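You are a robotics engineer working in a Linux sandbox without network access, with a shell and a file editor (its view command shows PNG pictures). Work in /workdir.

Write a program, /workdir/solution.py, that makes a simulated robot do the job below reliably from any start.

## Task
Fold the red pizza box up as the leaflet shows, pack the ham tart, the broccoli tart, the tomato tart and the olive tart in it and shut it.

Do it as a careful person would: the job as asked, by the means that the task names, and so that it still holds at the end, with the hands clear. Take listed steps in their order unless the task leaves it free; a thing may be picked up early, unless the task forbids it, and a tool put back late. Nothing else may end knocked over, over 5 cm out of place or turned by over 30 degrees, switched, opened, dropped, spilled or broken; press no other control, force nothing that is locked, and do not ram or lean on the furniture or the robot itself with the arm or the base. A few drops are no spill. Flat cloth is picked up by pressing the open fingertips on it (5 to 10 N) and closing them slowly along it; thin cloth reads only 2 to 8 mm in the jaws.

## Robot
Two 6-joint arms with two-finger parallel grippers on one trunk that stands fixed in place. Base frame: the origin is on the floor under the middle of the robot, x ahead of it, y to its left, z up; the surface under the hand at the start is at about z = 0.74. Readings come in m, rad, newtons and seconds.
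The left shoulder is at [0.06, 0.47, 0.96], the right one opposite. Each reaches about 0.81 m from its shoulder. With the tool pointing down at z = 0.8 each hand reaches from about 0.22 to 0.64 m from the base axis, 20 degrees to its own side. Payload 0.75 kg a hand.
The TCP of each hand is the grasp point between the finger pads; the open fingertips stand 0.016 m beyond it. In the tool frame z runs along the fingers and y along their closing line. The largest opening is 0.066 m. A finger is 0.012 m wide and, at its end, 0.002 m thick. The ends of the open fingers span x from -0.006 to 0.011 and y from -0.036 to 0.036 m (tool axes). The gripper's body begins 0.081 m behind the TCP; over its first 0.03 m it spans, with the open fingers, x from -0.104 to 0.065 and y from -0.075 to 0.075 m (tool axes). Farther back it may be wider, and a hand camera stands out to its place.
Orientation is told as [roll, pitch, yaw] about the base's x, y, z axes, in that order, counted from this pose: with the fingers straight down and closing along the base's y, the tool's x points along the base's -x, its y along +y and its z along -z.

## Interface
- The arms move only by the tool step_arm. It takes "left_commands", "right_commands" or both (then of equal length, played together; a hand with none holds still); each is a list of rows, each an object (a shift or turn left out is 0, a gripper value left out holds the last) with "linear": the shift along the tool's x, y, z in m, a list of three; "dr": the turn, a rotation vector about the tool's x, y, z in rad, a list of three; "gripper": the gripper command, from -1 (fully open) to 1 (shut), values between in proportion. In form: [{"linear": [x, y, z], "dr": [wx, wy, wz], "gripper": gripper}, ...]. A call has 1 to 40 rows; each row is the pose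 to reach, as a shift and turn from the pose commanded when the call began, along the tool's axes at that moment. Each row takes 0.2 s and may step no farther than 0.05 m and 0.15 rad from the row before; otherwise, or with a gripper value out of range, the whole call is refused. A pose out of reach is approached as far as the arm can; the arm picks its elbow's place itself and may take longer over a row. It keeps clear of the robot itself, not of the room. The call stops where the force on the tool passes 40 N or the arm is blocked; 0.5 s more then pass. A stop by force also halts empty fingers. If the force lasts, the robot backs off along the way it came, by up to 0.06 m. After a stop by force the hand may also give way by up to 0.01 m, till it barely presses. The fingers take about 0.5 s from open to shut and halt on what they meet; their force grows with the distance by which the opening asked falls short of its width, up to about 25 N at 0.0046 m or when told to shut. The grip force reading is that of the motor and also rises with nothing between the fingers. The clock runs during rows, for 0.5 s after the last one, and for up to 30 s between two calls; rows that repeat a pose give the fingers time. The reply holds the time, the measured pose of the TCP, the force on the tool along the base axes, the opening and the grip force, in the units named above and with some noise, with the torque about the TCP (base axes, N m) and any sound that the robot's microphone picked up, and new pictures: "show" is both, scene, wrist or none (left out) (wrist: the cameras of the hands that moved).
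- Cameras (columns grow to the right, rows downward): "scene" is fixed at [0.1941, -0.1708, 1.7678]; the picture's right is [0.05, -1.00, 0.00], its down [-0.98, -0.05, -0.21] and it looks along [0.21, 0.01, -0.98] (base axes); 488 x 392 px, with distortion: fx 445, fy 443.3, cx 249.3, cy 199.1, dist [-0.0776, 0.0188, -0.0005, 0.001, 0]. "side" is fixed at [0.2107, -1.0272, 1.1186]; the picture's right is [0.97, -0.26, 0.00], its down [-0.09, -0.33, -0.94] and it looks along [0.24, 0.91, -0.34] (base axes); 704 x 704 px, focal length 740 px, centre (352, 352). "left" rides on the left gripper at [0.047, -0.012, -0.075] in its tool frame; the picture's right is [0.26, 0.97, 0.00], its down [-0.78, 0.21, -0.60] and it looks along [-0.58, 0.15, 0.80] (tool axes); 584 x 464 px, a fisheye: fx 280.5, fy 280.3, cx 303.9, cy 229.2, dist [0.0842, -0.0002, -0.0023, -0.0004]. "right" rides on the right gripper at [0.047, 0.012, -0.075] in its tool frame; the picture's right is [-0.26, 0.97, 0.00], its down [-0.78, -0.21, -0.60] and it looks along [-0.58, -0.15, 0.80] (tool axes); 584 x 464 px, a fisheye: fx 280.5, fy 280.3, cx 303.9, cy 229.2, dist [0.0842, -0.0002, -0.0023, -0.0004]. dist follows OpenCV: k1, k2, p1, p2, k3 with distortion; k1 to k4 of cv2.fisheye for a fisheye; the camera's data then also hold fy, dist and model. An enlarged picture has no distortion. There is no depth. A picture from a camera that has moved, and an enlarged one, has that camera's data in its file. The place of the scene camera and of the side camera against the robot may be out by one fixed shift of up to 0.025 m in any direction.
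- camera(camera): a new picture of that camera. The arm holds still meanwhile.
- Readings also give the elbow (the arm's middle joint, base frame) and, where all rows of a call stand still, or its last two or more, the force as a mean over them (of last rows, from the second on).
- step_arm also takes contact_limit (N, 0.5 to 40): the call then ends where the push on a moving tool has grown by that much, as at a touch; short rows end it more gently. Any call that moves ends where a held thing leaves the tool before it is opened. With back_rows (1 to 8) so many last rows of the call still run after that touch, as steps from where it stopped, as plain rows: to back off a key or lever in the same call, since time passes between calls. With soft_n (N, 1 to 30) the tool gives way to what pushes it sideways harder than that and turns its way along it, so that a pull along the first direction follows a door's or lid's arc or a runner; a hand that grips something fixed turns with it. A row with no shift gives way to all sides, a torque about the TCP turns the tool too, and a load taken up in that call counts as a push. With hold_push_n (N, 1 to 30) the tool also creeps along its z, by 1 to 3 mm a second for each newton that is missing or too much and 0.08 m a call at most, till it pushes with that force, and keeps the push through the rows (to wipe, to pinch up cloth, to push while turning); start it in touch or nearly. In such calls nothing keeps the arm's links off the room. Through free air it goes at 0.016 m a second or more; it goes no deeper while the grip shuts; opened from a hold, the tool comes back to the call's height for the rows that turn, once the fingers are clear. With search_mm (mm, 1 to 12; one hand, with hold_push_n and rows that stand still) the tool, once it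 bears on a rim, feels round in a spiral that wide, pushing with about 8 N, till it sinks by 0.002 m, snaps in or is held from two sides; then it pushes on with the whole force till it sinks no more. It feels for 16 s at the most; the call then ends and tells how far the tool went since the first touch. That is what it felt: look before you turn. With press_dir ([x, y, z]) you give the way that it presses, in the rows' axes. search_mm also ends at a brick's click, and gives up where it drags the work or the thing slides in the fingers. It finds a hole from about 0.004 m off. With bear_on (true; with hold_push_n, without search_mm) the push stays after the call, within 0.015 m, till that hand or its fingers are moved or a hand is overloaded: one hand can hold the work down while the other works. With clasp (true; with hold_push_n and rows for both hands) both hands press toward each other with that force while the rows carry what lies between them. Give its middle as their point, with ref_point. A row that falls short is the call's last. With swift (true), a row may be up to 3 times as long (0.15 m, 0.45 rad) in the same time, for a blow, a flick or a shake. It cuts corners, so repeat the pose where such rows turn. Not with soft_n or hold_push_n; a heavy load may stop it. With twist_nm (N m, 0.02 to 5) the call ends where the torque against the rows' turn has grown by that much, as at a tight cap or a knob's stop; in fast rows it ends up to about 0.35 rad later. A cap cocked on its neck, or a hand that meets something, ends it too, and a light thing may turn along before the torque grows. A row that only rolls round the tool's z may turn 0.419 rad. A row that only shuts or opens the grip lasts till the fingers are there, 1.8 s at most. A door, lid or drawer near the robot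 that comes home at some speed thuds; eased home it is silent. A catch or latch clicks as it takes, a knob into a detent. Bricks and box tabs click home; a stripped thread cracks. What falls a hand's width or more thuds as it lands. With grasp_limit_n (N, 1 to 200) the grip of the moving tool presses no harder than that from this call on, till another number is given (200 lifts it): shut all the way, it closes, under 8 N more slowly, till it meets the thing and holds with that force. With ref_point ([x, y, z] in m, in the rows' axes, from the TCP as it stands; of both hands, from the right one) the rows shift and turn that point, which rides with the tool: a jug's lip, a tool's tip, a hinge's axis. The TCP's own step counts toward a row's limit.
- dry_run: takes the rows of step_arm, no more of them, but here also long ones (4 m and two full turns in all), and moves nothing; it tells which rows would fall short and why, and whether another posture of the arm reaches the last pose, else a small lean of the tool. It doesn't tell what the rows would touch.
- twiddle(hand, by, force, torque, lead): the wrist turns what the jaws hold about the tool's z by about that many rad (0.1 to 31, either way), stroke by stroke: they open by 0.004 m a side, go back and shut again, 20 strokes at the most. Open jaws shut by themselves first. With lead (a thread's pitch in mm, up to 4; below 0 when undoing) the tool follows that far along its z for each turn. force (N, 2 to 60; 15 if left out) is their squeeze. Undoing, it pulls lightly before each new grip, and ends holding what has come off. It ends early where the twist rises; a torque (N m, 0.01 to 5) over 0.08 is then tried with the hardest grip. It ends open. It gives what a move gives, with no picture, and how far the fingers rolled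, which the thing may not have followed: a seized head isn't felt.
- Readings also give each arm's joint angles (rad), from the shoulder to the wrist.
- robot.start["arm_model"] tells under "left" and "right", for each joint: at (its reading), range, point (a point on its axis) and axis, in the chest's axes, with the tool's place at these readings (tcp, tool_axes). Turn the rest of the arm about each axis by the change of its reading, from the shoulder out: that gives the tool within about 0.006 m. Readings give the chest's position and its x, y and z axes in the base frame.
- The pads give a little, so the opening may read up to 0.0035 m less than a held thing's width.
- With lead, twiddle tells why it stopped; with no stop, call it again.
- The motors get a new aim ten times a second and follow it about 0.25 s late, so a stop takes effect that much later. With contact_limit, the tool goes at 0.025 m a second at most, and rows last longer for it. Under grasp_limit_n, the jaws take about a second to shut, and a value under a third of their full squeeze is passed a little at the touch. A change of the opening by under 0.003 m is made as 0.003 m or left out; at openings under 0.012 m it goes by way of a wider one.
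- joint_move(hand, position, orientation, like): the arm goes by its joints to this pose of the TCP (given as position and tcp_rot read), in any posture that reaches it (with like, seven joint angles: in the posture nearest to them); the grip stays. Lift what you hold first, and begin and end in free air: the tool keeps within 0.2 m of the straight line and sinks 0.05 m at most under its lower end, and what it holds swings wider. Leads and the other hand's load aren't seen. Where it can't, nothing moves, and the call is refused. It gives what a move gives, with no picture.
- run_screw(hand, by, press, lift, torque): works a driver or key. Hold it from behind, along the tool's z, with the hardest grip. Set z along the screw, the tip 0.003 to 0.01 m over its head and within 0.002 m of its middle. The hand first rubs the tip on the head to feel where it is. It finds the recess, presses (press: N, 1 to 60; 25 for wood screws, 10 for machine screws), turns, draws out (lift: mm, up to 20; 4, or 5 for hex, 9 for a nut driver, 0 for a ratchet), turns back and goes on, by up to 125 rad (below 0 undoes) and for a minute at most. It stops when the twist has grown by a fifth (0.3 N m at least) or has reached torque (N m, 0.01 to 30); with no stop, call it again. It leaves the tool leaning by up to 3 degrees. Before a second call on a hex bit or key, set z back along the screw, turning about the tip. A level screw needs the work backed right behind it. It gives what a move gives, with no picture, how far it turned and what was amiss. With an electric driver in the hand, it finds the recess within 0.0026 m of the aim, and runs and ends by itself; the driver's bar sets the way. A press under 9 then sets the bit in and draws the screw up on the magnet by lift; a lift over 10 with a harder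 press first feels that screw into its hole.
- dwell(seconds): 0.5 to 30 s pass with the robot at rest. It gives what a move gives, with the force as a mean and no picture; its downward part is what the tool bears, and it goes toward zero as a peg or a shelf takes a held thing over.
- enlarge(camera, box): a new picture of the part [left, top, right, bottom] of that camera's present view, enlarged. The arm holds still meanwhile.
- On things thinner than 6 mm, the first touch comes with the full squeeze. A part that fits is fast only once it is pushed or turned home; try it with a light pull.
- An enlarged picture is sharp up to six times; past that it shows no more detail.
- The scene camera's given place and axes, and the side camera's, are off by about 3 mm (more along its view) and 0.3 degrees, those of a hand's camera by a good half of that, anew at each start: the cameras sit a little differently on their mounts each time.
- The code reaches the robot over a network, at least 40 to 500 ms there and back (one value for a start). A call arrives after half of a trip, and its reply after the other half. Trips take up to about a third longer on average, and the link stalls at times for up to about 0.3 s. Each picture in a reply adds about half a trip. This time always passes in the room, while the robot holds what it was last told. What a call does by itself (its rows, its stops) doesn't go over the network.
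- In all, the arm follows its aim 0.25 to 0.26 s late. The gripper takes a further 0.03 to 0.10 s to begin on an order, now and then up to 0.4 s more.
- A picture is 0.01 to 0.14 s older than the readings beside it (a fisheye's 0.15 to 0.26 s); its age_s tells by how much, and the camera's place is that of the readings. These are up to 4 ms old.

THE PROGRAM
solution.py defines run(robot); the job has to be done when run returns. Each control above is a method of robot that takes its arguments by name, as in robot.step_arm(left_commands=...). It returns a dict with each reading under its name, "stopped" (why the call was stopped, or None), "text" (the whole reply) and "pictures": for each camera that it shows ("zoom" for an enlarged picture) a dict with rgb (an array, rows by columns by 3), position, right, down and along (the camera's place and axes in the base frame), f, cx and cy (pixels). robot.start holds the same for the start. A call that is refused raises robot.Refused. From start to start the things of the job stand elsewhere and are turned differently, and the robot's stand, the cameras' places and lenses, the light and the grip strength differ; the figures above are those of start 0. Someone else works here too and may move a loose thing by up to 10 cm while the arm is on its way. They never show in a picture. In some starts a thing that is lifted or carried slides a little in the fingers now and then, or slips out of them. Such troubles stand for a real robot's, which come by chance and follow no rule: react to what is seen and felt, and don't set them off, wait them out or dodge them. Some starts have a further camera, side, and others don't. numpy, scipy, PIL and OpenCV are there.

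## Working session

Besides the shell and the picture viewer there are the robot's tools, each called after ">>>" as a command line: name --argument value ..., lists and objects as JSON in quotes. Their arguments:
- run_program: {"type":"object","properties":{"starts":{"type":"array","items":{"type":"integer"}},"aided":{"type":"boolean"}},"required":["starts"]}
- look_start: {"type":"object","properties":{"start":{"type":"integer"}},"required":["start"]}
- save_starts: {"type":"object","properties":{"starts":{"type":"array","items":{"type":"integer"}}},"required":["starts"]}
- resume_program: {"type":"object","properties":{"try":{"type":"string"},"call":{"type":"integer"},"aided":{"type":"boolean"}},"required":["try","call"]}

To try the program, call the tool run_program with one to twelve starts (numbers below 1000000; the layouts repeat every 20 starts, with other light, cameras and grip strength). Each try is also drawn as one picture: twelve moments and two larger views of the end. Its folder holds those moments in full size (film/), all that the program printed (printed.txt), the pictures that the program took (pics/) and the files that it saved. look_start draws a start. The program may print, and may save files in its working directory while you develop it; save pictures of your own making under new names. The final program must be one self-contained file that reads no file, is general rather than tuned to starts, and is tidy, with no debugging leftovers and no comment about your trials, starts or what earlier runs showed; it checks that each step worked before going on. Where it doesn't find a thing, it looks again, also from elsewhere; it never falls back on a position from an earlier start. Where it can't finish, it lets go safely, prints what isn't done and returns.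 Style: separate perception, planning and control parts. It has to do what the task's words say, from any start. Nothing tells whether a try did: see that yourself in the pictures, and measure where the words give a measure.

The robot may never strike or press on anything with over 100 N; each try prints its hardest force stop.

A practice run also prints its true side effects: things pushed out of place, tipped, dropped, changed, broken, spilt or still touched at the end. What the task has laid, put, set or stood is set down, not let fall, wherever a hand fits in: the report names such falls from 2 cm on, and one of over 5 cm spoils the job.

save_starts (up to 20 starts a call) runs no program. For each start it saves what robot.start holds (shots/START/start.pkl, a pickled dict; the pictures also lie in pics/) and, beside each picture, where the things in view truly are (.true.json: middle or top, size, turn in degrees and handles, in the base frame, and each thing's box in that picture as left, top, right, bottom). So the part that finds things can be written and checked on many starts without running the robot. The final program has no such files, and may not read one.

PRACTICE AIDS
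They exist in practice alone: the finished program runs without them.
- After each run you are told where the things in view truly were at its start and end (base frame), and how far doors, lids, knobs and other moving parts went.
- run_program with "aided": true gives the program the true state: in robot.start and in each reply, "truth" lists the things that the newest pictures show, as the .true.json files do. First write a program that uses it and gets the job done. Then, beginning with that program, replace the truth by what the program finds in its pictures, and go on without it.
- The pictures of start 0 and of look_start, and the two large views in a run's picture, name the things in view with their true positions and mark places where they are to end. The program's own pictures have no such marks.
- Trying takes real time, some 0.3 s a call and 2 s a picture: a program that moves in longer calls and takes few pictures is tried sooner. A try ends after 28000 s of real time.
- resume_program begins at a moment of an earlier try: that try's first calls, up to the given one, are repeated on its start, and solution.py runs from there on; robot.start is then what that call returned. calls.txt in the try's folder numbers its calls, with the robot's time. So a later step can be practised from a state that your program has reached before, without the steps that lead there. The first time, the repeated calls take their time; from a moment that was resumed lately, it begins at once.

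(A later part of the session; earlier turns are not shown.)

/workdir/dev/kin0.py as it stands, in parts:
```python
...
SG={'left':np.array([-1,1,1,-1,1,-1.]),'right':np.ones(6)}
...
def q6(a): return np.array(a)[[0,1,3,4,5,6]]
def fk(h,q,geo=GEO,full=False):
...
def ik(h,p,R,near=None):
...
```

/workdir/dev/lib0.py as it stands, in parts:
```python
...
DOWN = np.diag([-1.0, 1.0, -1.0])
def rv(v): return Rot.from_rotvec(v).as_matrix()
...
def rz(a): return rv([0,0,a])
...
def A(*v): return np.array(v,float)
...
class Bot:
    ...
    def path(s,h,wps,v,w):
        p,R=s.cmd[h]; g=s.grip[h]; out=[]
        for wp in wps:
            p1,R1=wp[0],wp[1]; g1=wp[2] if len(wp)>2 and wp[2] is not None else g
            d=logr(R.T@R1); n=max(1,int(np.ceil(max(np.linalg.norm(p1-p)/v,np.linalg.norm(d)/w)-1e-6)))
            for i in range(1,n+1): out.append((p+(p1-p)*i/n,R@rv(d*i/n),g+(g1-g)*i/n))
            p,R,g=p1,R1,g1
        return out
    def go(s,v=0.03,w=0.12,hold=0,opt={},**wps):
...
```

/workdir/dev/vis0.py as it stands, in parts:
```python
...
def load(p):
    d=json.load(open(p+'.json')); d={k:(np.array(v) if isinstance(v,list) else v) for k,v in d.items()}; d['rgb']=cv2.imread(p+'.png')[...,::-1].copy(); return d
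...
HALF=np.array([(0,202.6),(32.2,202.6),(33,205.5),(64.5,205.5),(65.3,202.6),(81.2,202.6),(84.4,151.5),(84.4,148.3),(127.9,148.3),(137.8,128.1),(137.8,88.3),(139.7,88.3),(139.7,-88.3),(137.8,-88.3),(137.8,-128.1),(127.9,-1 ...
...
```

View /workdir/tmp/a.png

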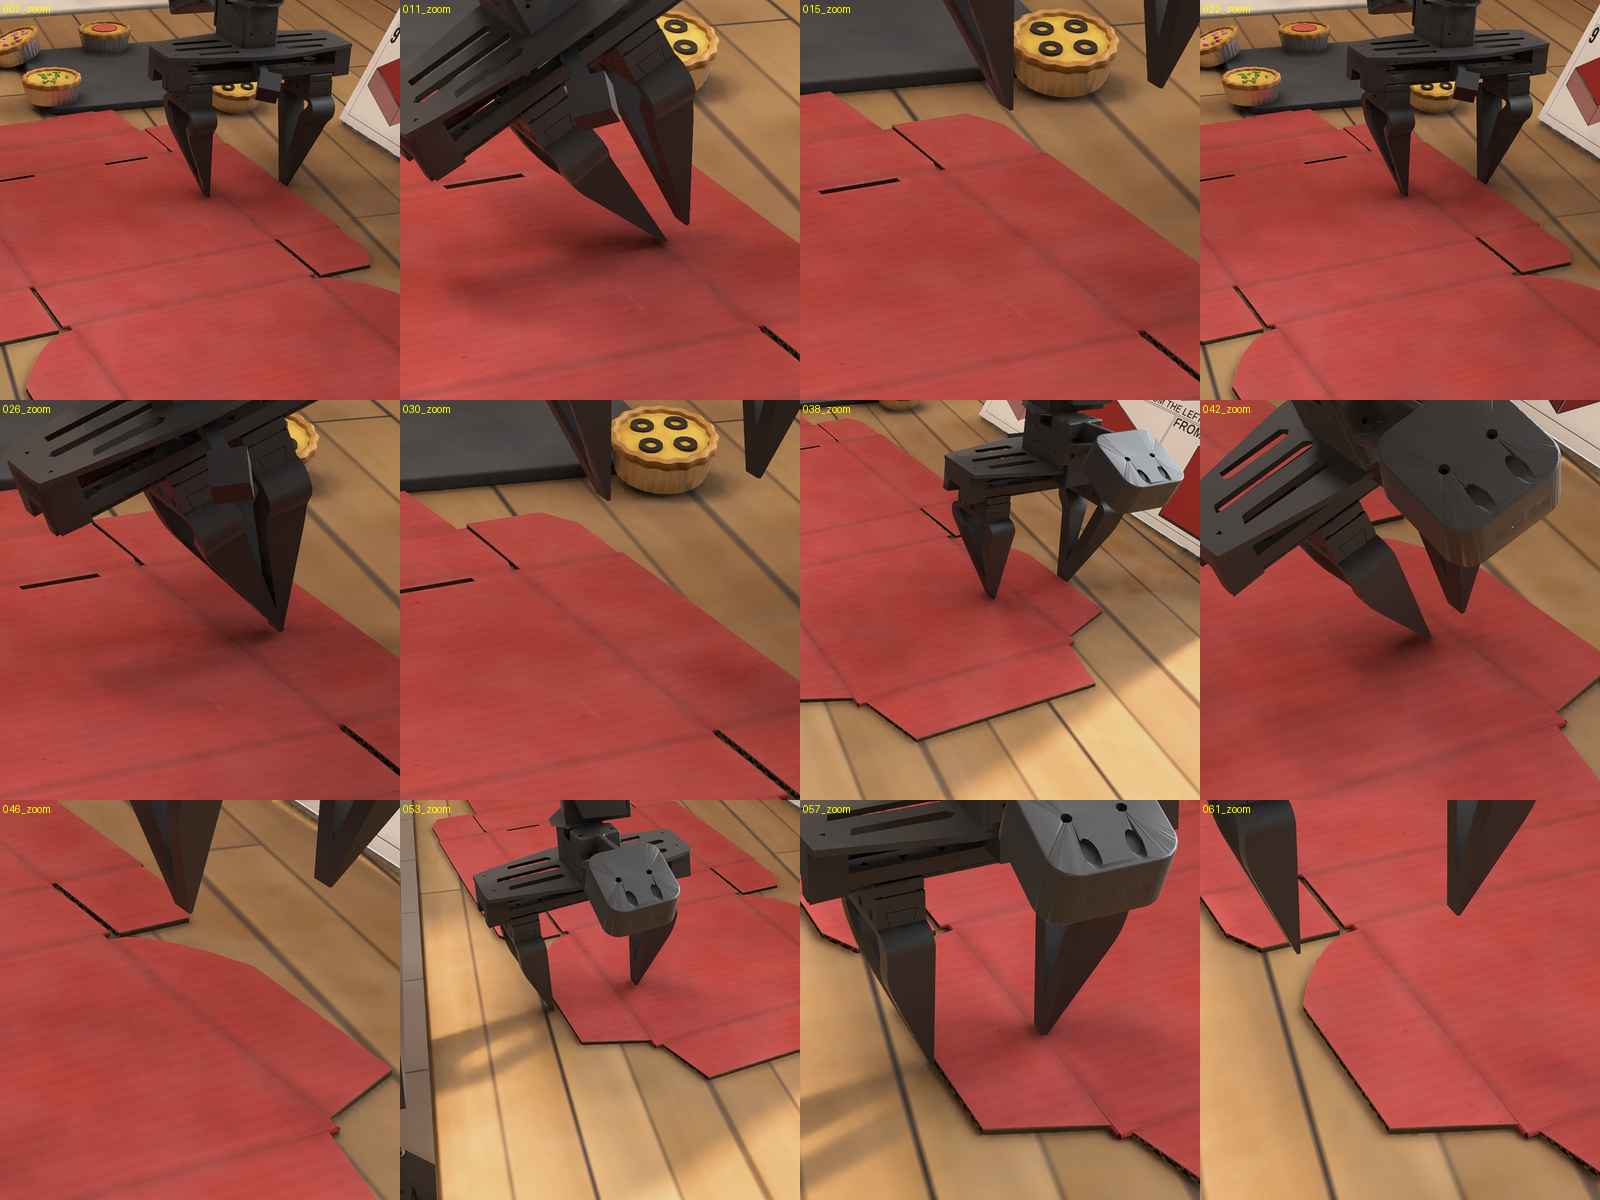

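```bash
cd /workdir && cat > tmp/lay.py <<'EOF'
import json,glob,numpy as np,cv2,sys
sys.path.insert(0,'dev')
from vis0 import HALF
W=np.full((4*330,5*400,3),255,np.uint8)
for s in range(20):
    T={}
    for f in glob.glob(f'shots/{s}/pics/*.true.json'):
        d=json.load(open(f)); d=d if isinstance(d,list) else d.get('things',d)
        for t in d: T[t['name']]=t
    if s==0: print(T.keys()); print(T.get('box leaflet')); print(T.get('serving slate'))
    im=np.full((330,400,3),255,np.uint8)
    px=lambda P:np.stack([200-(np.array(P)[...,1]+.2)*330,320-np.array(P)[...,0]*330],-1).round().astype(np.int32)
    def R(a): a=np.radians(a); return np.array([[np.cos(a),-np.sin(a)],[np.sin(a),np.cos(a)]])
    b=T['red pizza box']; O=np.vstack([HALF,HALF[::-1]*[-1,1]])@R(b['yaw']+180).T+b['centre'][:2]
    cv2.fillPoly(im,[px(O)],(80,80,220)); cv2.polylines(im,[px(np.array([[1,1],[1,-1],[-1,-1],[-1,1]])*.088@R(b['yaw']).T+b['centre'][:2])],True,(0,0,0))
    for n,t in T.items():
        if 'pizza' in n or 'centre' not in t: continue
        c=np.array(t['centre'][:2]); sz=np.array(t['size'][:2])/2
        if n.endswith('tart') : cv2.circle(im,tuple(int(x) for x in px(c)),9,(0,200,220),2)
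        else: cv2.polylines(im,[px(np.array([[1,1],[1,-1],[-1,-1],[-1,1]])*sz@R(t.get('yaw',0)).T+c)],True,(90,90,90))
    cv2.line(im,tuple(int(x) for x in px([.19,.5])),tuple(int(x) for x in px([.19,-.9])),(0,0,0))
    cv2.circle(im,tuple(int(x) for x in px([.06,.47])),int(.526*330+.07*330),(0,160,0),1); cv2.circle(im,tuple(int(x) for x in px([.06,.47])),int(.75*330),(0,160,0),1)
    cv2.circle(im,tuple(int(x) for x in px([.06,-.47])),int(.596*330),(200,0,0),1); cv2.circle(im,tuple(int(x) for x in px([.06,-.47])),3,(200,0,0),2)
    cv2.putText(im,str(s),(5,20),0,.6,(0,0,0),2); cv2.rectangle(im,(0,0),(399,329),(0,0,0))
    W[s//5*330:s//5*330+330,s%5*400:s%5*400+400]=im
cv2.imwrite('tmp/a.png',W)
EOF
python3 tmp/lay.py
```

```text
dict_keys(['red pizza box', 'ham tart', 'red pizza box inside', 'broccoli tart', 'tomato tart', 'olive tart', 'red pizza box front wall', 'red pizza box wall top', 'red pizza box right front ear', 'red pizza box inner wall', 'red pizza box right side', 'serving slate', 'red pizza box left front ear', 'red pizza box left side', 'red pizza box back wall', 'red pizza box right back ear'])
None
{'name': 'serving slate', 'centre': [0.46, 0.085, 0.744], 'size': [0.18, 0.18, 0.008], 'yaw': -90.0, 'tilt': 0, 'foot_top_z': [0.74, 0.748], 'box': [154, 95, 313, 240]}
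```

View /workdir/tmp/a.png

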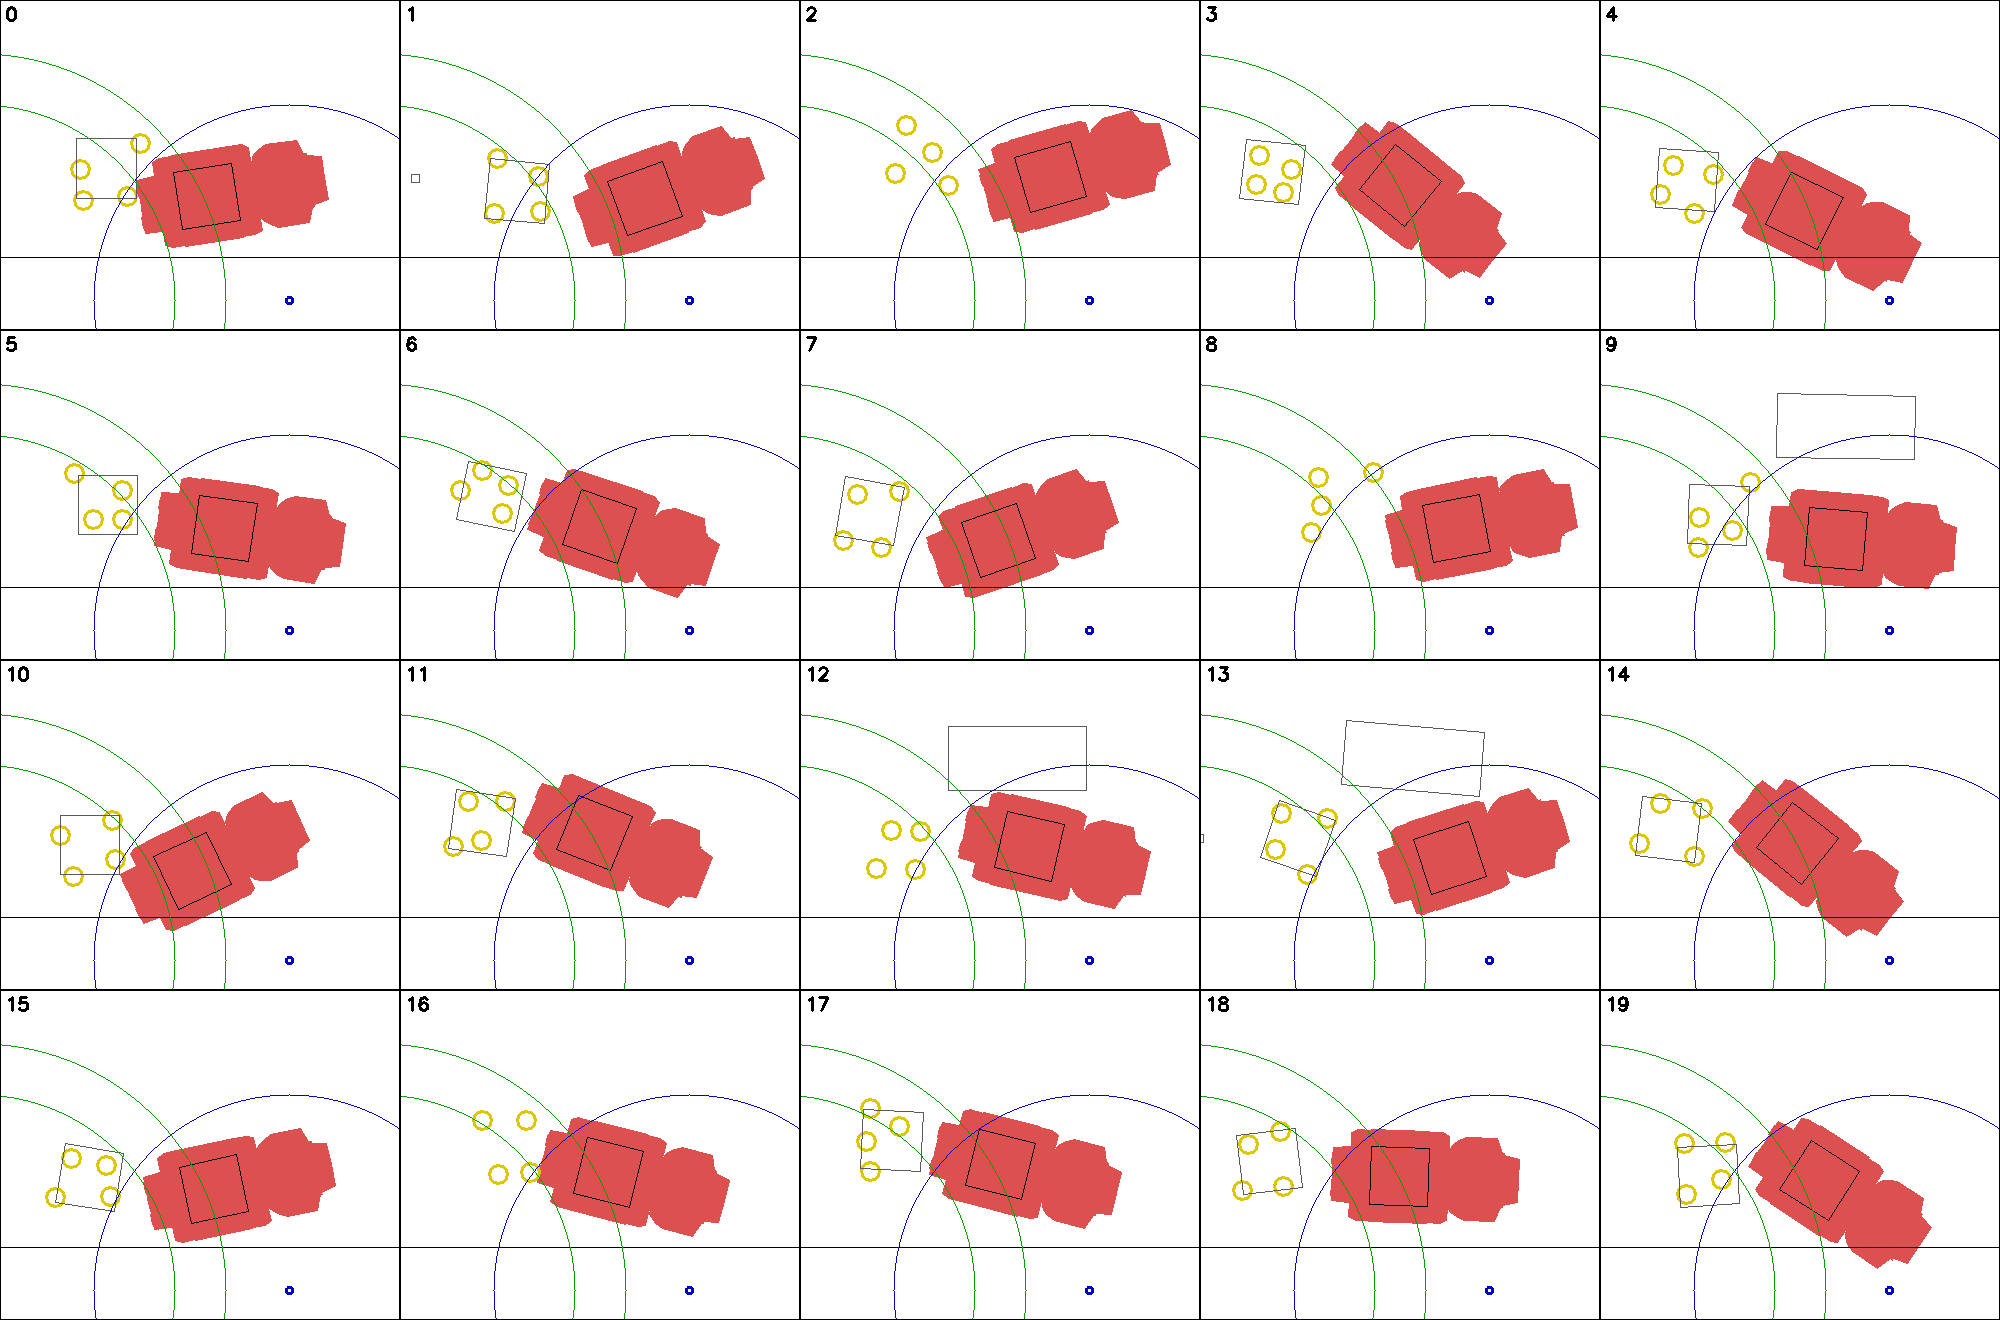

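```bash
cd /workdir && cat > dev/e4.py <<'EOF'
def run(robot):
    b=Bot(robot); rng=np.random.default_rng(1); out=[]
    def move(Q,v,w,hold=0):
        r=b.go(**{h:[fk(h,Q[h])] for h in Q},v=v,w=w,hold=hold)
        for h in Q: out.append((h,Q[h].copy(),q6(r[h+'_joint angles']),r[h+'_contact_force'],r[h+'_ft_torque'],r[h+'_position'],r[h+'_tcp_rot'],hold,v))
    for i in range(10):
        Q={}
        for h,s in (('right',-1),('left',1)):
            while True:
                p=A(rng.uniform(.28,.5),s*rng.uniform(.15,.6),rng.uniform(.92,1.0)); R=rv([rng.uniform(-.6,.6),rng.uniform(-.6,.6),0])@rz(rng.uniform(-1,1))@DOWN
                if h=='left': p[2]+=.08
                if p[0]>.42: p[2]+=.08
                q=ik(h,p,R)
                if q is not None and q[4]*SG[h][4]>.4 and q[4]*SG[h][4]<2: break
            Q[h]=q
        move(Q,.04,.12)
        move(Q,.04,.12,hold=4)
        for k in range(5):
            sc=[.05,.05,.02,.01,.04][k]
            Q={h:Q[h]+rng.choice([-1,1],6)*sc*rng.uniform(.5,1,6) for h in Q}
            move(Q,[.04,.004,.01,.01,.01][k],[.12,.02,.05,.05,.05][k])
    pickle.dump(out,open('id.pkl','wb'))
EOF
cat dev/lib0.py dev/kin0.py dev/e4.py > solution.py
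```

```text
(no output)
```

>>> run_program --starts '[0,7]'

```text
start 0: the program ran to its end; ended at 124 s after 70 calls; force stops 0; side effects: none; picture: runs/017_start0/film.png
truly, at the start (base frame, m): red pizza box middle [0.376, -0.22, 0.741], turned -171.0 degrees; ham tart middle [0.365, 0.156, 0.758], turned 80.0 degrees; red pizza box inside top [0.376, -0.221, 0.743], turned -171.0 degrees; broccoli tart middle [0.377, 0.021, 0.759], turned 151.0 degrees; tomato tart middle [0.457, 0.164, 0.759], turned 106.0 degrees; olive tart middle [0.536, -0.019, 0.756], turned -139.0 degrees; red pizza box front wall middle [0.358, -0.103, 0.741], turned to -0.0 degrees (shut 90.0, open 0.0); red pizza box wall top middle [0.354, -0.073, 0.741], turned to -0.0 degrees (shut 90.0, open 0.0); red pizza box right front ear middle [0.247, -0.121, 0.741], turned to -0.0 degrees (shut 90.0, open 0.0); red pizza box inner wall middle [0.349, -0.044, 0.741], turned to -0.0 degrees (shut 90.0, open 0.0); red pizza box right side middle [0.264, -0.237, 0.741], turned to 0.0 degrees (shut 90.0, open 0.0); serving slate middle [0.46, 0.085, 0.744], turned -90.0 degrees; red pizza box left front ear middle [0.47, -0.087, 0.741], turned to -0.0 degrees (shut 90.0, open 0.0); red pizza box left side middle [0.488, -0.203, 0.741], turned to 0.0 degrees (shut 90.0, open 0.0); red pizza box back wall middle [0.394, -0.337, 0.741], turned to -0.0 degrees (shut 90.0, open 0.0); red pizza box right back ear middle [0.282, -0.353, 0.741], turned to 0.0 degrees (shut 90.0, open 0.0)
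truly, at the end (base frame, m): red pizza box middle [0.376, -0.22, 0.741], turned -171.0 degrees; ham tart middle [0.365, 0.156, 0.758], turned 80.0 degrees; red pizza box inside top [0.376, -0.221, 0.743], turned -171.0 degrees; broccoli tart middle [0.377, 0.021, 0.759], turned 151.0 degrees; tomato tart middle [0.457, 0.164, 0.759], turned 106.0 degrees; olive tart middle [0.536, -0.019, 0.756], turned -139.0 degrees; brunch quiche middle [0.415, 0.485, 0.751], turned 110.0 degrees; small salt pot middle [0.48, 0.41, 0.766], turned 90.0 degrees; egg cup middle [0.505, 0.49, 0.759], turned 90.0 degrees; red pizza box back wall middle [0.394, -0.337, 0.741], turned to -0.0 degrees (shut 90.0, open 0.0); small jam pot middle [0.56, 0.412, 0.761], turned 90.0 degrees; red pizza box left side middle [0.488, -0.203, 0.741], turned to 0.0 degrees (shut 90.0, open 0.0); red pizza box right side middle [0.264, -0.237, 0.741], turned to 0.0 degrees (shut 90.0, open 0.0); boiled egg middle [0.59, 0.49, 0.771], turned 90.0 degrees; red pizza box left back ear middle [0.505, -0.319, 0.741], turned to 0.0 degrees (shut 90.0, open 0.0); red pizza box right back ear middle [0.282, -0.353, 0.741], turned to 0.0 degrees (shut 90.0, open 0.0)
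truly, parts that move: red pizza box front wall turns from 90 (shut) to 0 (open) degrees: -0 at the start, -0 to -0 on the way, -0 at the end; red pizza box wall top turns from 90 (shut) to 0 (open) degrees: -0 at the start, -0 to -0 on the way, -0 at the end; red pizza box right front ear turns from 90 (shut) to 0 (open) degrees: -0 at the start, -0 to -0 on the way, -0 at the end; red pizza box inner wall turns from 90 (shut) to 0 (open) degrees: -0 at the start, -0 to -0 on the way, -0 at the end; red pizza box right side turns from 90 (shut) to 0 (open) degrees: 0 at the start, 0 to 0 on the way, 0 at the end; red pizza box left front ear turns from 90 (shut) to 0 (open) degrees: -0 at the start, -0 to -0 on the way, -0 at the end; red pizza box left side turns from 90 (shut) to 0 (open) degrees: 0 at the start, 0 to 0 on the way, 0 at the end; red pizza box back wall turns from 90 (shut) to 0 (open) degrees: -0 at the start, -0 to -0 on the way, -0 at the end

start 7: the program ran to its end; ended at 127 s after 70 calls; force stops 0; side effects: none; picture: runs/017_start7/film.png
truly, at the start (base frame, m): red pizza box middle [0.333, -0.194, 0.741], turned -161.0 degrees; ham tart middle [0.333, 0.275, 0.756], turned -79.0 degrees; red pizza box inside top [0.334, -0.196, 0.743], turned -161.0 degrees; broccoli tart middle [0.313, 0.161, 0.756], turned 135.0 degrees; tomato tart middle [0.473, 0.232, 0.759], turned -140.0 degrees; olive tart middle [0.482, 0.107, 0.759], turned 163.0 degrees; serving slate middle [0.422, 0.196, 0.744], turned -100.0 degrees; red pizza box left front ear middle [0.401, -0.046, 0.741], turned to -0.0 degrees (shut 90.0, open 0.0); red pizza box inner wall middle [0.275, -0.027, 0.741], turned to -0.0 degrees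 (shut 90.0, open 0.0); red pizza box front wall middle [0.294, -0.083, 0.741], turned to -0.0 degrees (shut 90.0, open 0.0); red pizza box wall top middle [0.284, -0.054, 0.741], turned to -0.0 degrees (shut 90.0, open 0.0); red pizza box right front ear middle [0.188, -0.12, 0.741], turned to -0.0 degrees (shut 90.0, open 0.0); red pizza box right side middle [0.226, -0.232, 0.741], turned to 0.0 degrees (shut 90.0, open 0.0); red pizza box left side middle [0.44, -0.157, 0.741], turned to 0.0 degrees (shut 90.0, open 0.0); small salt pot middle [0.43, 0.51, 0.766], turned 90.0 degrees; red pizza box back wall middle [0.372, -0.306, 0.741], turned to -0.0 degrees (shut 90.0, open 0.0)
truly, at the end (base frame, m): red pizza box middle [0.333, -0.194, 0.741], turned -161.0 degrees; ham tart middle [0.333, 0.275, 0.756], turned -79.0 degrees; red pizza box inside top [0.334, -0.196, 0.743], turned -161.0 degrees; broccoli tart middle [0.313, 0.161, 0.756], turned 135.0 degrees; tomato tart middle [0.473, 0.232, 0.759], turned -140.0 degrees; olive tart middle [0.482, 0.107, 0.759], turned 163.0 degrees; small salt pot middle [0.43, 0.51, 0.766], turned 90.0 degrees; small jam pot middle [0.51, 0.512, 0.761], turned 90.0 degrees; red pizza box back wall middle [0.372, -0.306, 0.741], turned to -0.0 degrees (shut 90.0, open 0.0); brunch quiche middle [0.365, 0.585, 0.751], turned 110.0 degrees; egg cup middle [0.455, 0.59, 0.759], turned 90.0 degrees; red pizza box left back ear middle [0.478, -0.268, 0.741], turned to 0.0 degrees (shut 90.0, open 0.0); red pizza box left side middle [0.44, -0.157, 0.741], turned to 0.0 degrees (shut 90.0, open 0.0); small juice bottle middle [0.59, 0.515, 0.791], turned 90.0 degrees; boiled egg middle [0.54, 0.59, 0.771], turned 90.0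 degrees; red pizza box right back ear middle [0.265, -0.343, 0.741], turned to 0.0 degrees (shut 90.0, open 0.0)
truly, parts that move: red pizza box left front ear turns from 90 (shut) to 0 (open) degrees: -0 at the start, -0 to -0 on the way, -0 at the end; red pizza box inner wall turns from 90 (shut) to 0 (open) degrees: -0 at the start, -0 to -0 on the way, -0 at the end; red pizza box front wall turns from 90 (shut) to 0 (open) degrees: -0 at the start, -0 to -0 on the way, -0 at the end; red pizza box wall top turns from 90 (shut) to 0 (open) degrees: -0 at the start, -0 to -0 on the way, -0 at the end; red pizza box right front ear turns from 90 (shut) to 0 (open) degrees: -0 at the start, -0 to -0 on the way, -0 at the end; red pizza box right side turns from 90 (shut) to 0 (open) degrees: 0 at the start, 0 to 0 on the way, 0 at the end; red pizza box left side turns from 90 (shut) to 0 (open) degrees: 0 at the start, 0 to 0 on the way, 0 at the end; red pizza box back wall turns from 90 (shut) to 0 (open) degrees: -0 at the start, -0 to -0 on the way, -0 at the end
```

```bash
cd /workdir && cat > tmp/id.py <<'EOF'
import pickle,sys,numpy as np
sys.path.insert(0,'dev'); from kin0 import *
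np.set_printoptions(precision=2,suppress=True,linewidth=170)
from scipy.spatial.transform import Rotation as Rot
DOWN=np.diag([-1.,1,-1])
for run in ['017_start0','017_start7']:
  out=pickle.load(open(f'runs/{run}/id.pkl','rb'))
  for h in ('right','left'):
    O=[o for o in out if o[0]==h]; E=[];T=[];S=[];Qs=[]
    for i,o in enumerate(O):
        p,R=np.array(o[5]),Rot.from_euler('xyz',o[6]).as_matrix()@DOWN; q=ik(h,p,R,o[2])
        p,R,ax,pts=fk(h,q,full=True); J=np.vstack([np.cross(ax,p-pts).T,ax.T]); tau=J.T@np.r_[o[3],o[4]]
        E.append(q-o[1]); T.append(tau); S.append(o[1]-O[i-1][1] if i else 0*q); Qs.append(q)
    E,T,S,Qs=map(np.array,(E,T,S,Qs))
    if run.endswith('0') and h=='right':
        for i in range(14): print(i%7,S[i]*1000,E[i]*1000,T[i])
    big=np.array([i%7 in (2,3,6) for i in range(len(E))])
    print(run,h)
    for j in range(6):
        X=np.c_[np.sign(S[big,j]),np.ones(big.sum())]; c=np.linalg.lstsq(X,E[big,j],rcond=None)[0]; r=E[big,j]-X@c
        X2=np.c_[E[:,j],np.ones(len(E))]; k=np.linalg.lstsq(X2,T[:,j],rcond=None)[0]
        print(j,'fric,off mrad',c*1000,'res',round(r.std()*1000,2),'K,t0',k,'res',round((T[:,j]-X2@k).std(),3))
EOF
python3 tmp/id.py
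```

```text
0 [-0.  0.  0.  0.  0. -0.] [ 2.02 -1.37 19.   10.95 -3.71 -7.92] [ 0.95  0.34  2.8  -0.64  1.42 -0.04]
1 [0. 0. 0. 0. 0. 0.] [-1.16  4.62 14.58 12.57 -0.   -9.99] [ 1.65  0.18  3.2  -0.45  1.8   0.02]
2 [ 32.01 -37.13  49.52 -49.04 -43.12  38.53] [ -7.37  36.45  -4.65  21.37   8.7  -14.96] [-1.52  0.48 -3.22  0.33 -2.18  0.03]
3 [-26.56 -41.03  46.32  39.82  31.5  -46.  ] [-0.17 32.69 -0.72 13.04  1.09 -8.41] [-0.59  0.33 -2.74  0.46 -2.2  -0.05]
4 [-18.61 -18.77 -14.72 -12.74 -10.07  16.46] [ -3.26  38.73  10.1   18.93  10.28 -15.39] [ 0.08  1.82  1.45 -0.35 -0.01  0.07]
5 [-5.12  8.37  9.6  -9.13  9.43  8.3 ] [ -1.17  26.93   2.05  18.79  -2.3  -13.66] [-0.71  0.22 -2.62  0.59 -1.94  0.02]
6 [-20.12  25.25  28.42 -22.12  32.66 -27.61] [ -2.29   3.52  -0.72  21.83   3.43 -14.73] [ 0.04 -1.37 -1.49  0.75 -0.25  0.06]
0 [ 1338.06   414.6   -961.52 -1129.2    354.29   879.11] [ -4.71 -21.26  24.03  15.54 -13.3    2.98] [-1.63  1.13  3.94  0.66  2.82  0.04]
1 [0. 0. 0. 0. 0. 0.] [ -2.77 -16.95  17.86   9.74  -9.53   1.96] [-2.03  0.74  3.86  0.5   2.91  0.04]
2 [-32.85 -32.83 -39.42 -49.29 -44.37 -44.78] [ 0.02 19.17 10.98 15.42  3.92 -1.77] [0.03 2.74 2.12 0.88 0.6  0.01]
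3 [ 44.22  38.14 -28.73  49.12  35.04 -32.38] [ -4.07 -12.44   9.72   8.82  -7.4    1.54] [-1.99  0.53  2.96 -0.02  2.37  0.01]
4 [-13.09  13.96  19.41  12.01  19.88  17.58] [ 1.77 -9.22 -6.91  4.21 -1.03 -5.72] [ 0.32 -1.79 -1.62 -0.53 -0.54 -0.01]
5 [  9.53   5.08   6.52 -10.     6.31  -9.25] [ -4.31 -11.93  -5.13  12.45  -3.76  -3.04] [-0.29 -2.03 -1.66 -0.52 -0.58 -0.02]
6 [ 27.76 -35.83 -32.1  -37.23 -34.65  32.04] [-3.85 24.01  8.53 12.38  4.54 -7.75] [-0.58  2.64  1.98  0.61  0.49 -0.01]
017_start0 right
0 fric,off mrad [-1.09 -4.66] res 4.25 K,t0 [33.71 -0.04] res 0.622
1 fric,off mrad [-15.17   4.24] res 7.68 K,t0 [36.    0.38] res 1.112
2 fric,off mrad [-6.75  3.25] res 2.82 K,t0 [301.42  -1.17] res 1.45
3 fric,off mrad [-4.68  8.76] res 7.4 K,t0 [17.42 -0.13] res 0.335
4 fric,off mrad [-3.38  0.48] res 3.63 K,t0 [-76.79  -0.36] res 1.584
5 fric,off mrad [-1.73 -6.48] res 6.47 K,t0 [0.15 0.  ] res 0.043
017_start0 left
0 fric,off mrad [ -3.84 -10.07] res 4.16 K,t0 [26.84  0.31] res 0.63
1 fric,off mrad [-13.59   3.1 ] res 6.79 K,t0 [42.44  0.09] res 0.986
2 fric,off mrad [-7.    4.52] res 3.31 K,t0 [275.67  -1.38] res 1.282
3 fric,off mrad [-4.35 15.39] res 5.46 K,t0 [ 5.63 -0.11] res 0.36
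4 fric,off mrad [-4.67  0.76] res 4.34 K,t0 [ 1.   -0.34] res 1.427
5 fric,off mrad [ -4.56 -12.25] res 6.34 K,t0 [0.73 0.01] res 0.04
017_start7 right
0 fric,off mrad [-1.87 -5.4 ] res 5.06 K,t0 [39.2   0.11] res 0.651
1 fric,off mrad [-14.89   5.76] res 8.64 K,t0 [36.79  0.35] res 1.231
2 fric,off mrad [-6.17  2.56] res 4.14 K,t0 [259.64  -0.59] res 2.183
3 fric,off mrad [-4.17 11.48] res 7.02 K,t0 [10.57 -0.09] res 0.379
4 fric,off mrad [-4.33  1.01] res 4.23 K,t0 [16.25 -0.32] res 1.758
5 fric,off mrad [-0.93 -7.96] res 6.92 K,t0 [ 0.32 -0.  ] res 0.043
017_start7 left
0 fric,off mrad [-3.35 -8.52] res 4.93 K,t0 [11.61  0.18] res 0.591
1 fric,off mrad [-13.14   1.97] res 6.6 K,t0 [46.28  0.06] res 0.894
2 fric,off mrad [-5.82  3.48] res 3.31 K,t0 [284.91  -1.14] res 1.281
3 fric,off mrad [-2.59 12.57] res 7.12 K,t0 [ 2.59 -0.06] res 0.337
4 fric,off mrad [-4.18  1.34] res 5.07 K,t0 [-2.16 -0.24] res 1.309
5 fric,off mrad [ -3.04 -11.76] res 7.61 K,t0 [1.25 0.01] res 0.033
```

```bash
cd /workdir && cat > tmp/id2.py <<'EOF'
import pickle,sys,numpy as np
sys.path.insert(0,'dev'); from kin0 import *
np.set_printoptions(precision=1,suppress=True,linewidth=170)
from scipy.spatial.transform import Rotation as Rot
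from scipy.optimize import least_squares
DOWN=np.diag([-1.,1,-1])
for run in ['017_start0','017_start7']:
  out=pickle.load(open(f'runs/{run}/id.pkl','rb'))
  for h in ('right','left'):
    O=[o for o in out if o[0]==h]; Qm=[];S=[];G=[];T=[]
    for i,o in enumerate(O):
        p,R=np.array(o[5]),Rot.from_euler('xyz',o[6]).as_matrix()@DOWN; q=ik(h,p,R,o[2]); Qm.append(q); S.append(o[1]-O[i-1][1] if i else 0*q)
        p,R,ax,pts=fk(h,q,full=True); c=pts[4]+R[:,2]*.1
        G.append([np.cross(ax,c-pts)[:,2],np.cross(ax,pts[4]-pts)[:,2]])
        J=np.vstack([np.cross(ax,p-pts).T,ax.T]); T.append(J.T@np.r_[o[3],o[4]])
    Qm,S,G,T=map(np.array,(Qm,S,G,T)); big=np.array([i%7 in (2,3,6) for i in range(len(O))])
    def E(x):
        Rd=Rot.from_rotvec(x[3:6]).as_matrix(); c0=np.array([.33,-.13 if h=='right' else .13,1])
        return np.array([qm-ik(h,Rd@(fk(h,o[1])[0]-c0)+c0+x[:3],Rd@fk(h,o[1])[1],qm) for qm,o in zip(Qm,O)])
    def res(x): return ((E(x)+np.sign(S)*x[6:12]+G[:,0]*x[12:18])[big]*1000).ravel()
    o=least_squares(res,np.zeros(18),loss='soft_l1'); x=o.x
    print(run,h,'d',x[:6]*1000,'fric',x[6:12]*1000,'grav',x[12:18]*1000,'res',o.fun.reshape(-1,6).std(0))
    if run.endswith('0') and h=='right':
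        e=E(x)+G[:,0]*x[12:18]
        for i in range(21): print(i%7,S[i]*1000,e[i]*1000,T[i])
EOF
python3 tmp/id2.py
```

```text
017_start0 right d [ -0.2   0.1   9.2  17.8 -12.4   0.9] fric [ 2.4 14.8  7.1  4.1  3.6  3.4] grav [678.4  52.6  22.9  61.6  61.1   0. ] res [1.8 3.4 2.1 2.6 2.3 3.6]
0 [-0.  0.  0.  0.  0. -0.] [  7.  -20.8  13.9  -6.3 -10.8   6.2] [ 1.   0.3  2.8 -0.6  1.4 -0. ]
1 [0. 0. 0. 0. 0. 0.] [  3.8 -14.9   9.5  -4.7  -7.    4.2] [ 1.6  0.2  3.2 -0.5  1.8  0. ]
2 [ 32.  -37.1  49.5 -49.  -43.1  38.5] [-2.2 17.8 -9.6  3.2  2.1  0.2] [-1.5  0.5 -3.2  0.3 -2.2  0. ]
3 [-26.6 -41.   46.3  39.8  31.5 -46. ] [ 5.4 14.4 -5.7 -4.2 -6.1  6.6] [-0.6  0.3 -2.7  0.5 -2.2 -0. ]
4 [-18.6 -18.8 -14.7 -12.7 -10.1  16.5] [ 2.9 20.1  4.9  1.3  3.2 -0.1] [ 0.1  1.8  1.5 -0.4 -0.   0.1]
5 [-5.1  8.4  9.6 -9.1  9.4  8.3] [ 4.7  8.2 -3.1  1.4 -9.3  1.6] [-0.7  0.2 -2.6  0.6 -1.9  0. ]
6 [-20.1  25.2  28.4 -22.1  32.7 -27.6] [  2.5 -15.1  -5.7   5.2  -2.9   0.5] [ 0.  -1.4 -1.5  0.8 -0.3  0.1]
0 [ 1338.1   414.6  -961.5 -1129.2   354.3   879.1] [ -2.8 -29.4  22.7   6.3 -12.5   6.4] [-1.6  1.1  3.9  0.7  2.8  0. ]
1 [0. 0. 0. 0. 0. 0.] [ -0.9 -25.2  16.5   0.5  -8.7   5.3] [-2.   0.7  3.9  0.5  2.9  0. ]
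2 [-32.9 -32.8 -39.4 -49.3 -44.4 -44.8] [ 2.6 10.3  9.4  4.8  4.7  1.7] [0.  2.7 2.1 0.9 0.6 0. ]
3 [ 44.2  38.1 -28.7  49.1  35.  -32.4] [ -2.  -21.2   8.5  -0.5  -7.2   4.8] [-2.   0.5  3.  -0.   2.4  0. ]
4 [-13.1  14.   19.4  12.   19.9  17.6] [  3.7 -18.   -8.1  -5.1  -0.6  -2.4] [ 0.3 -1.8 -1.6 -0.5 -0.5 -0. ]
5 [  9.5   5.1   6.5 -10.    6.3  -9.2] [ -2.5 -20.6  -6.3   3.4  -3.3   0.3] [-0.3 -2.  -1.7 -0.5 -0.6 -0. ]
6 [ 27.8 -35.8 -32.1 -37.2 -34.6  32. ] [-1.9 15.2  7.2  3.4  4.8 -4.7] [-0.6  2.6  2.   0.6  0.5 -0. ]
0 [ 268.1 -716.5 1136.4  253.2 -685.   148.8] [-3.  14.6 -8.9 -6.9 -1.  -0.7] [ 0.5 -0.3 -4.  -0.5 -2.1 -0.1]
1 [0. 0. 0. 0. 0. 0.] [-2.7 14.4 -8.7 -7.  -0.9 -0.4] [ 0.4 -0.1 -3.3 -0.5 -1.8 -0.1]
2 [-38.4 -36.3 -48.9 -48.9  44.9 -41.8] [-3.2 14.5  3.5  8.7 -4.7 -8.4] [ 0.5  1.7  0.9  0.5 -0.3  0.1]
3 [ 41.3 -40.2  25.9 -35.7  42.1  28.9] [-1.2 13.6 -8.4 -1.8 -4.5  1.9] [ 0.7 -0.2 -3.6 -0.3 -2.4  0. ]
4 [ 19.6  17.5  13.4 -11.3 -13.9 -13.4] [-2.3 -4.9 -8.1  0.   1.9  2.3] [-0.  -0.7 -1.4 -0.4 -0.3 -0. ]
5 [ 9.   8.9  9.6  8.4 -8.5 -5.8] [  0.4 -13.1  -7.1  -6.7   0.5   8.6] [-0.1 -1.5 -1.9 -0.5 -0.1 -0. ]
6 [ 30.  -28.5 -31.5  39.3 -29.2  36.7] [ -0.3  12.6   8.2 -10.1   1.5   2.5] [-0.2  2.1  1.9  0.1  0.2 -0.1]
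017_start0 left d [  0.8  -0.4   9.2 -18.2 -12.7   0.7] fric [ 3.7 15.5  7.2  4.3  3.7  4. ] grav [128.8  40.2  23.9  90.1  47.6   0. ] res [2.2 3.2 2.8 3.4 2.9 4.8]
017_start7 right d [ -0.4  -0.1  10.1  20.5 -12.7   0.7] fric [ 3.2 14.6  6.7  3.4  4.6  2.3] grav [319.4  62.3  15.3  82.2  29.3   0. ] res [2.2 3.  3.9 2.3 3.2 3.6]
017_start7 left d [  0.   -0.2   7.9 -15.  -11.8  -1.7] fric [ 3.  15.3  6.9  2.3  3.7  3. ] grav [-583.3   35.2   21.9   81.2   23.4    0. ] res [3.3 4.  3.3 3.8 3.5 4.3]
```

```bash
cd /workdir
cat > tmp/id3.py <<'EOF'
exec(open('tmp/id2.py').read().split("    print(run,h")[0]+'''
    e=E(x)+G[:,0]*np.r_[0,x[13:17],0]; F=np.array([o[3] for o in O]); TT=np.array([o[4] for o in O]); Js=[]
    for q in Qm:
        p,R,ax,pts=fk(h,q,full=True); Js.append(np.vstack([np.cross(ax,p-pts).T,ax.T]))
    for nm,est in [('lsq3',lambda J:np.linalg.pinv(J[:3].T)),('full',lambda J:np.linalg.pinv(J.T)[:3])]:
        X=np.vstack([np.c_[est(J)*ee,est(J)*g] for J,ee,g in zip(Js,e,G[:,0])]); k=np.linalg.lstsq(X,F.ravel(),rcond=None)[0]
        print(run,h,nm,k[:6],k[6:],'res',(X@k-F.ravel()).std().round(2),'of',F.std().round(2))
    X=np.vstack([np.linalg.pinv(J.T)[3:]*ee for J,ee in zip(Js,e)]); k=np.linalg.lstsq(X,TT.ravel(),rcond=None)[0]; print('  T',k,(X@k-TT.ravel()).std().round(2),TT.std().round(2))
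''')
EOF
python3 tmp/id3.py
```

```text
017_start0 right lsq3 [ 67.4  91.8 421.7  12.7  59.3  -0. ] [ 0.  -1.3  0.9 -3.1 -4.4 -0. ] res 3.02 of 5.78
017_start0 right full [ 77.3  84.4 141.4 -22.7 -81.3 -23.3] [ 0.  -2.  -1.3 -2.9 -7.6 -0. ] res 2.46 of 5.78
  T [ 1.1  0.3 -1.8 10.2 27.3 -1.2] 0.11 0.15
017_start0 left lsq3 [ 82.3  95.3 372.3  24.8  77.   -0. ] [ 0.  -1.2  0.7 -5.3  0.6  0. ] res 2.7 of 5.2
017_start0 left full [ 50.2  94.4 160.4 -26.1 -14.8  13.1] [ 0.  -1.9 -0.5  1.3 -4.1  0. ] res 1.94 of 5.2
  T [ 8.4 -0.7 -0.4  5.3 39.  -2.7] 0.11 0.18
017_start7 right lsq3 [ 99.2 118.  336.1 131.9 193.9  -0. ] [  0.   -1.3   0.5 -22.9  10.8   0. ] res 4.45 of 6.26
017_start7 right full [  74.6  128.1  144.1   -3.4 -114.5  -46.4] [ -0.   -1.6  -1.6 -12.3  -9.7   0. ] res 3.14 of 6.26
  T [-7.1  3.5  0.4  9.9 32.2 -1.3] 0.12 0.17
017_start7 left lsq3 [ 32.1  87.8 356.8   5.   80.3  -0. ] [  0.   -1.1  -0.  -11.7   3.2   0. ] res 2.83 of 4.8
017_start7 left full [ 43.4  88.  151.1  12.5 -40.7 -15.9] [ 0.  -1.6 -0.7 -1.6 -5.4  0. ] res 2.33 of 4.8
  T [ 3.9  2.4 -1.7  2.1 28.6 -0.7] 0.11 0.14
```

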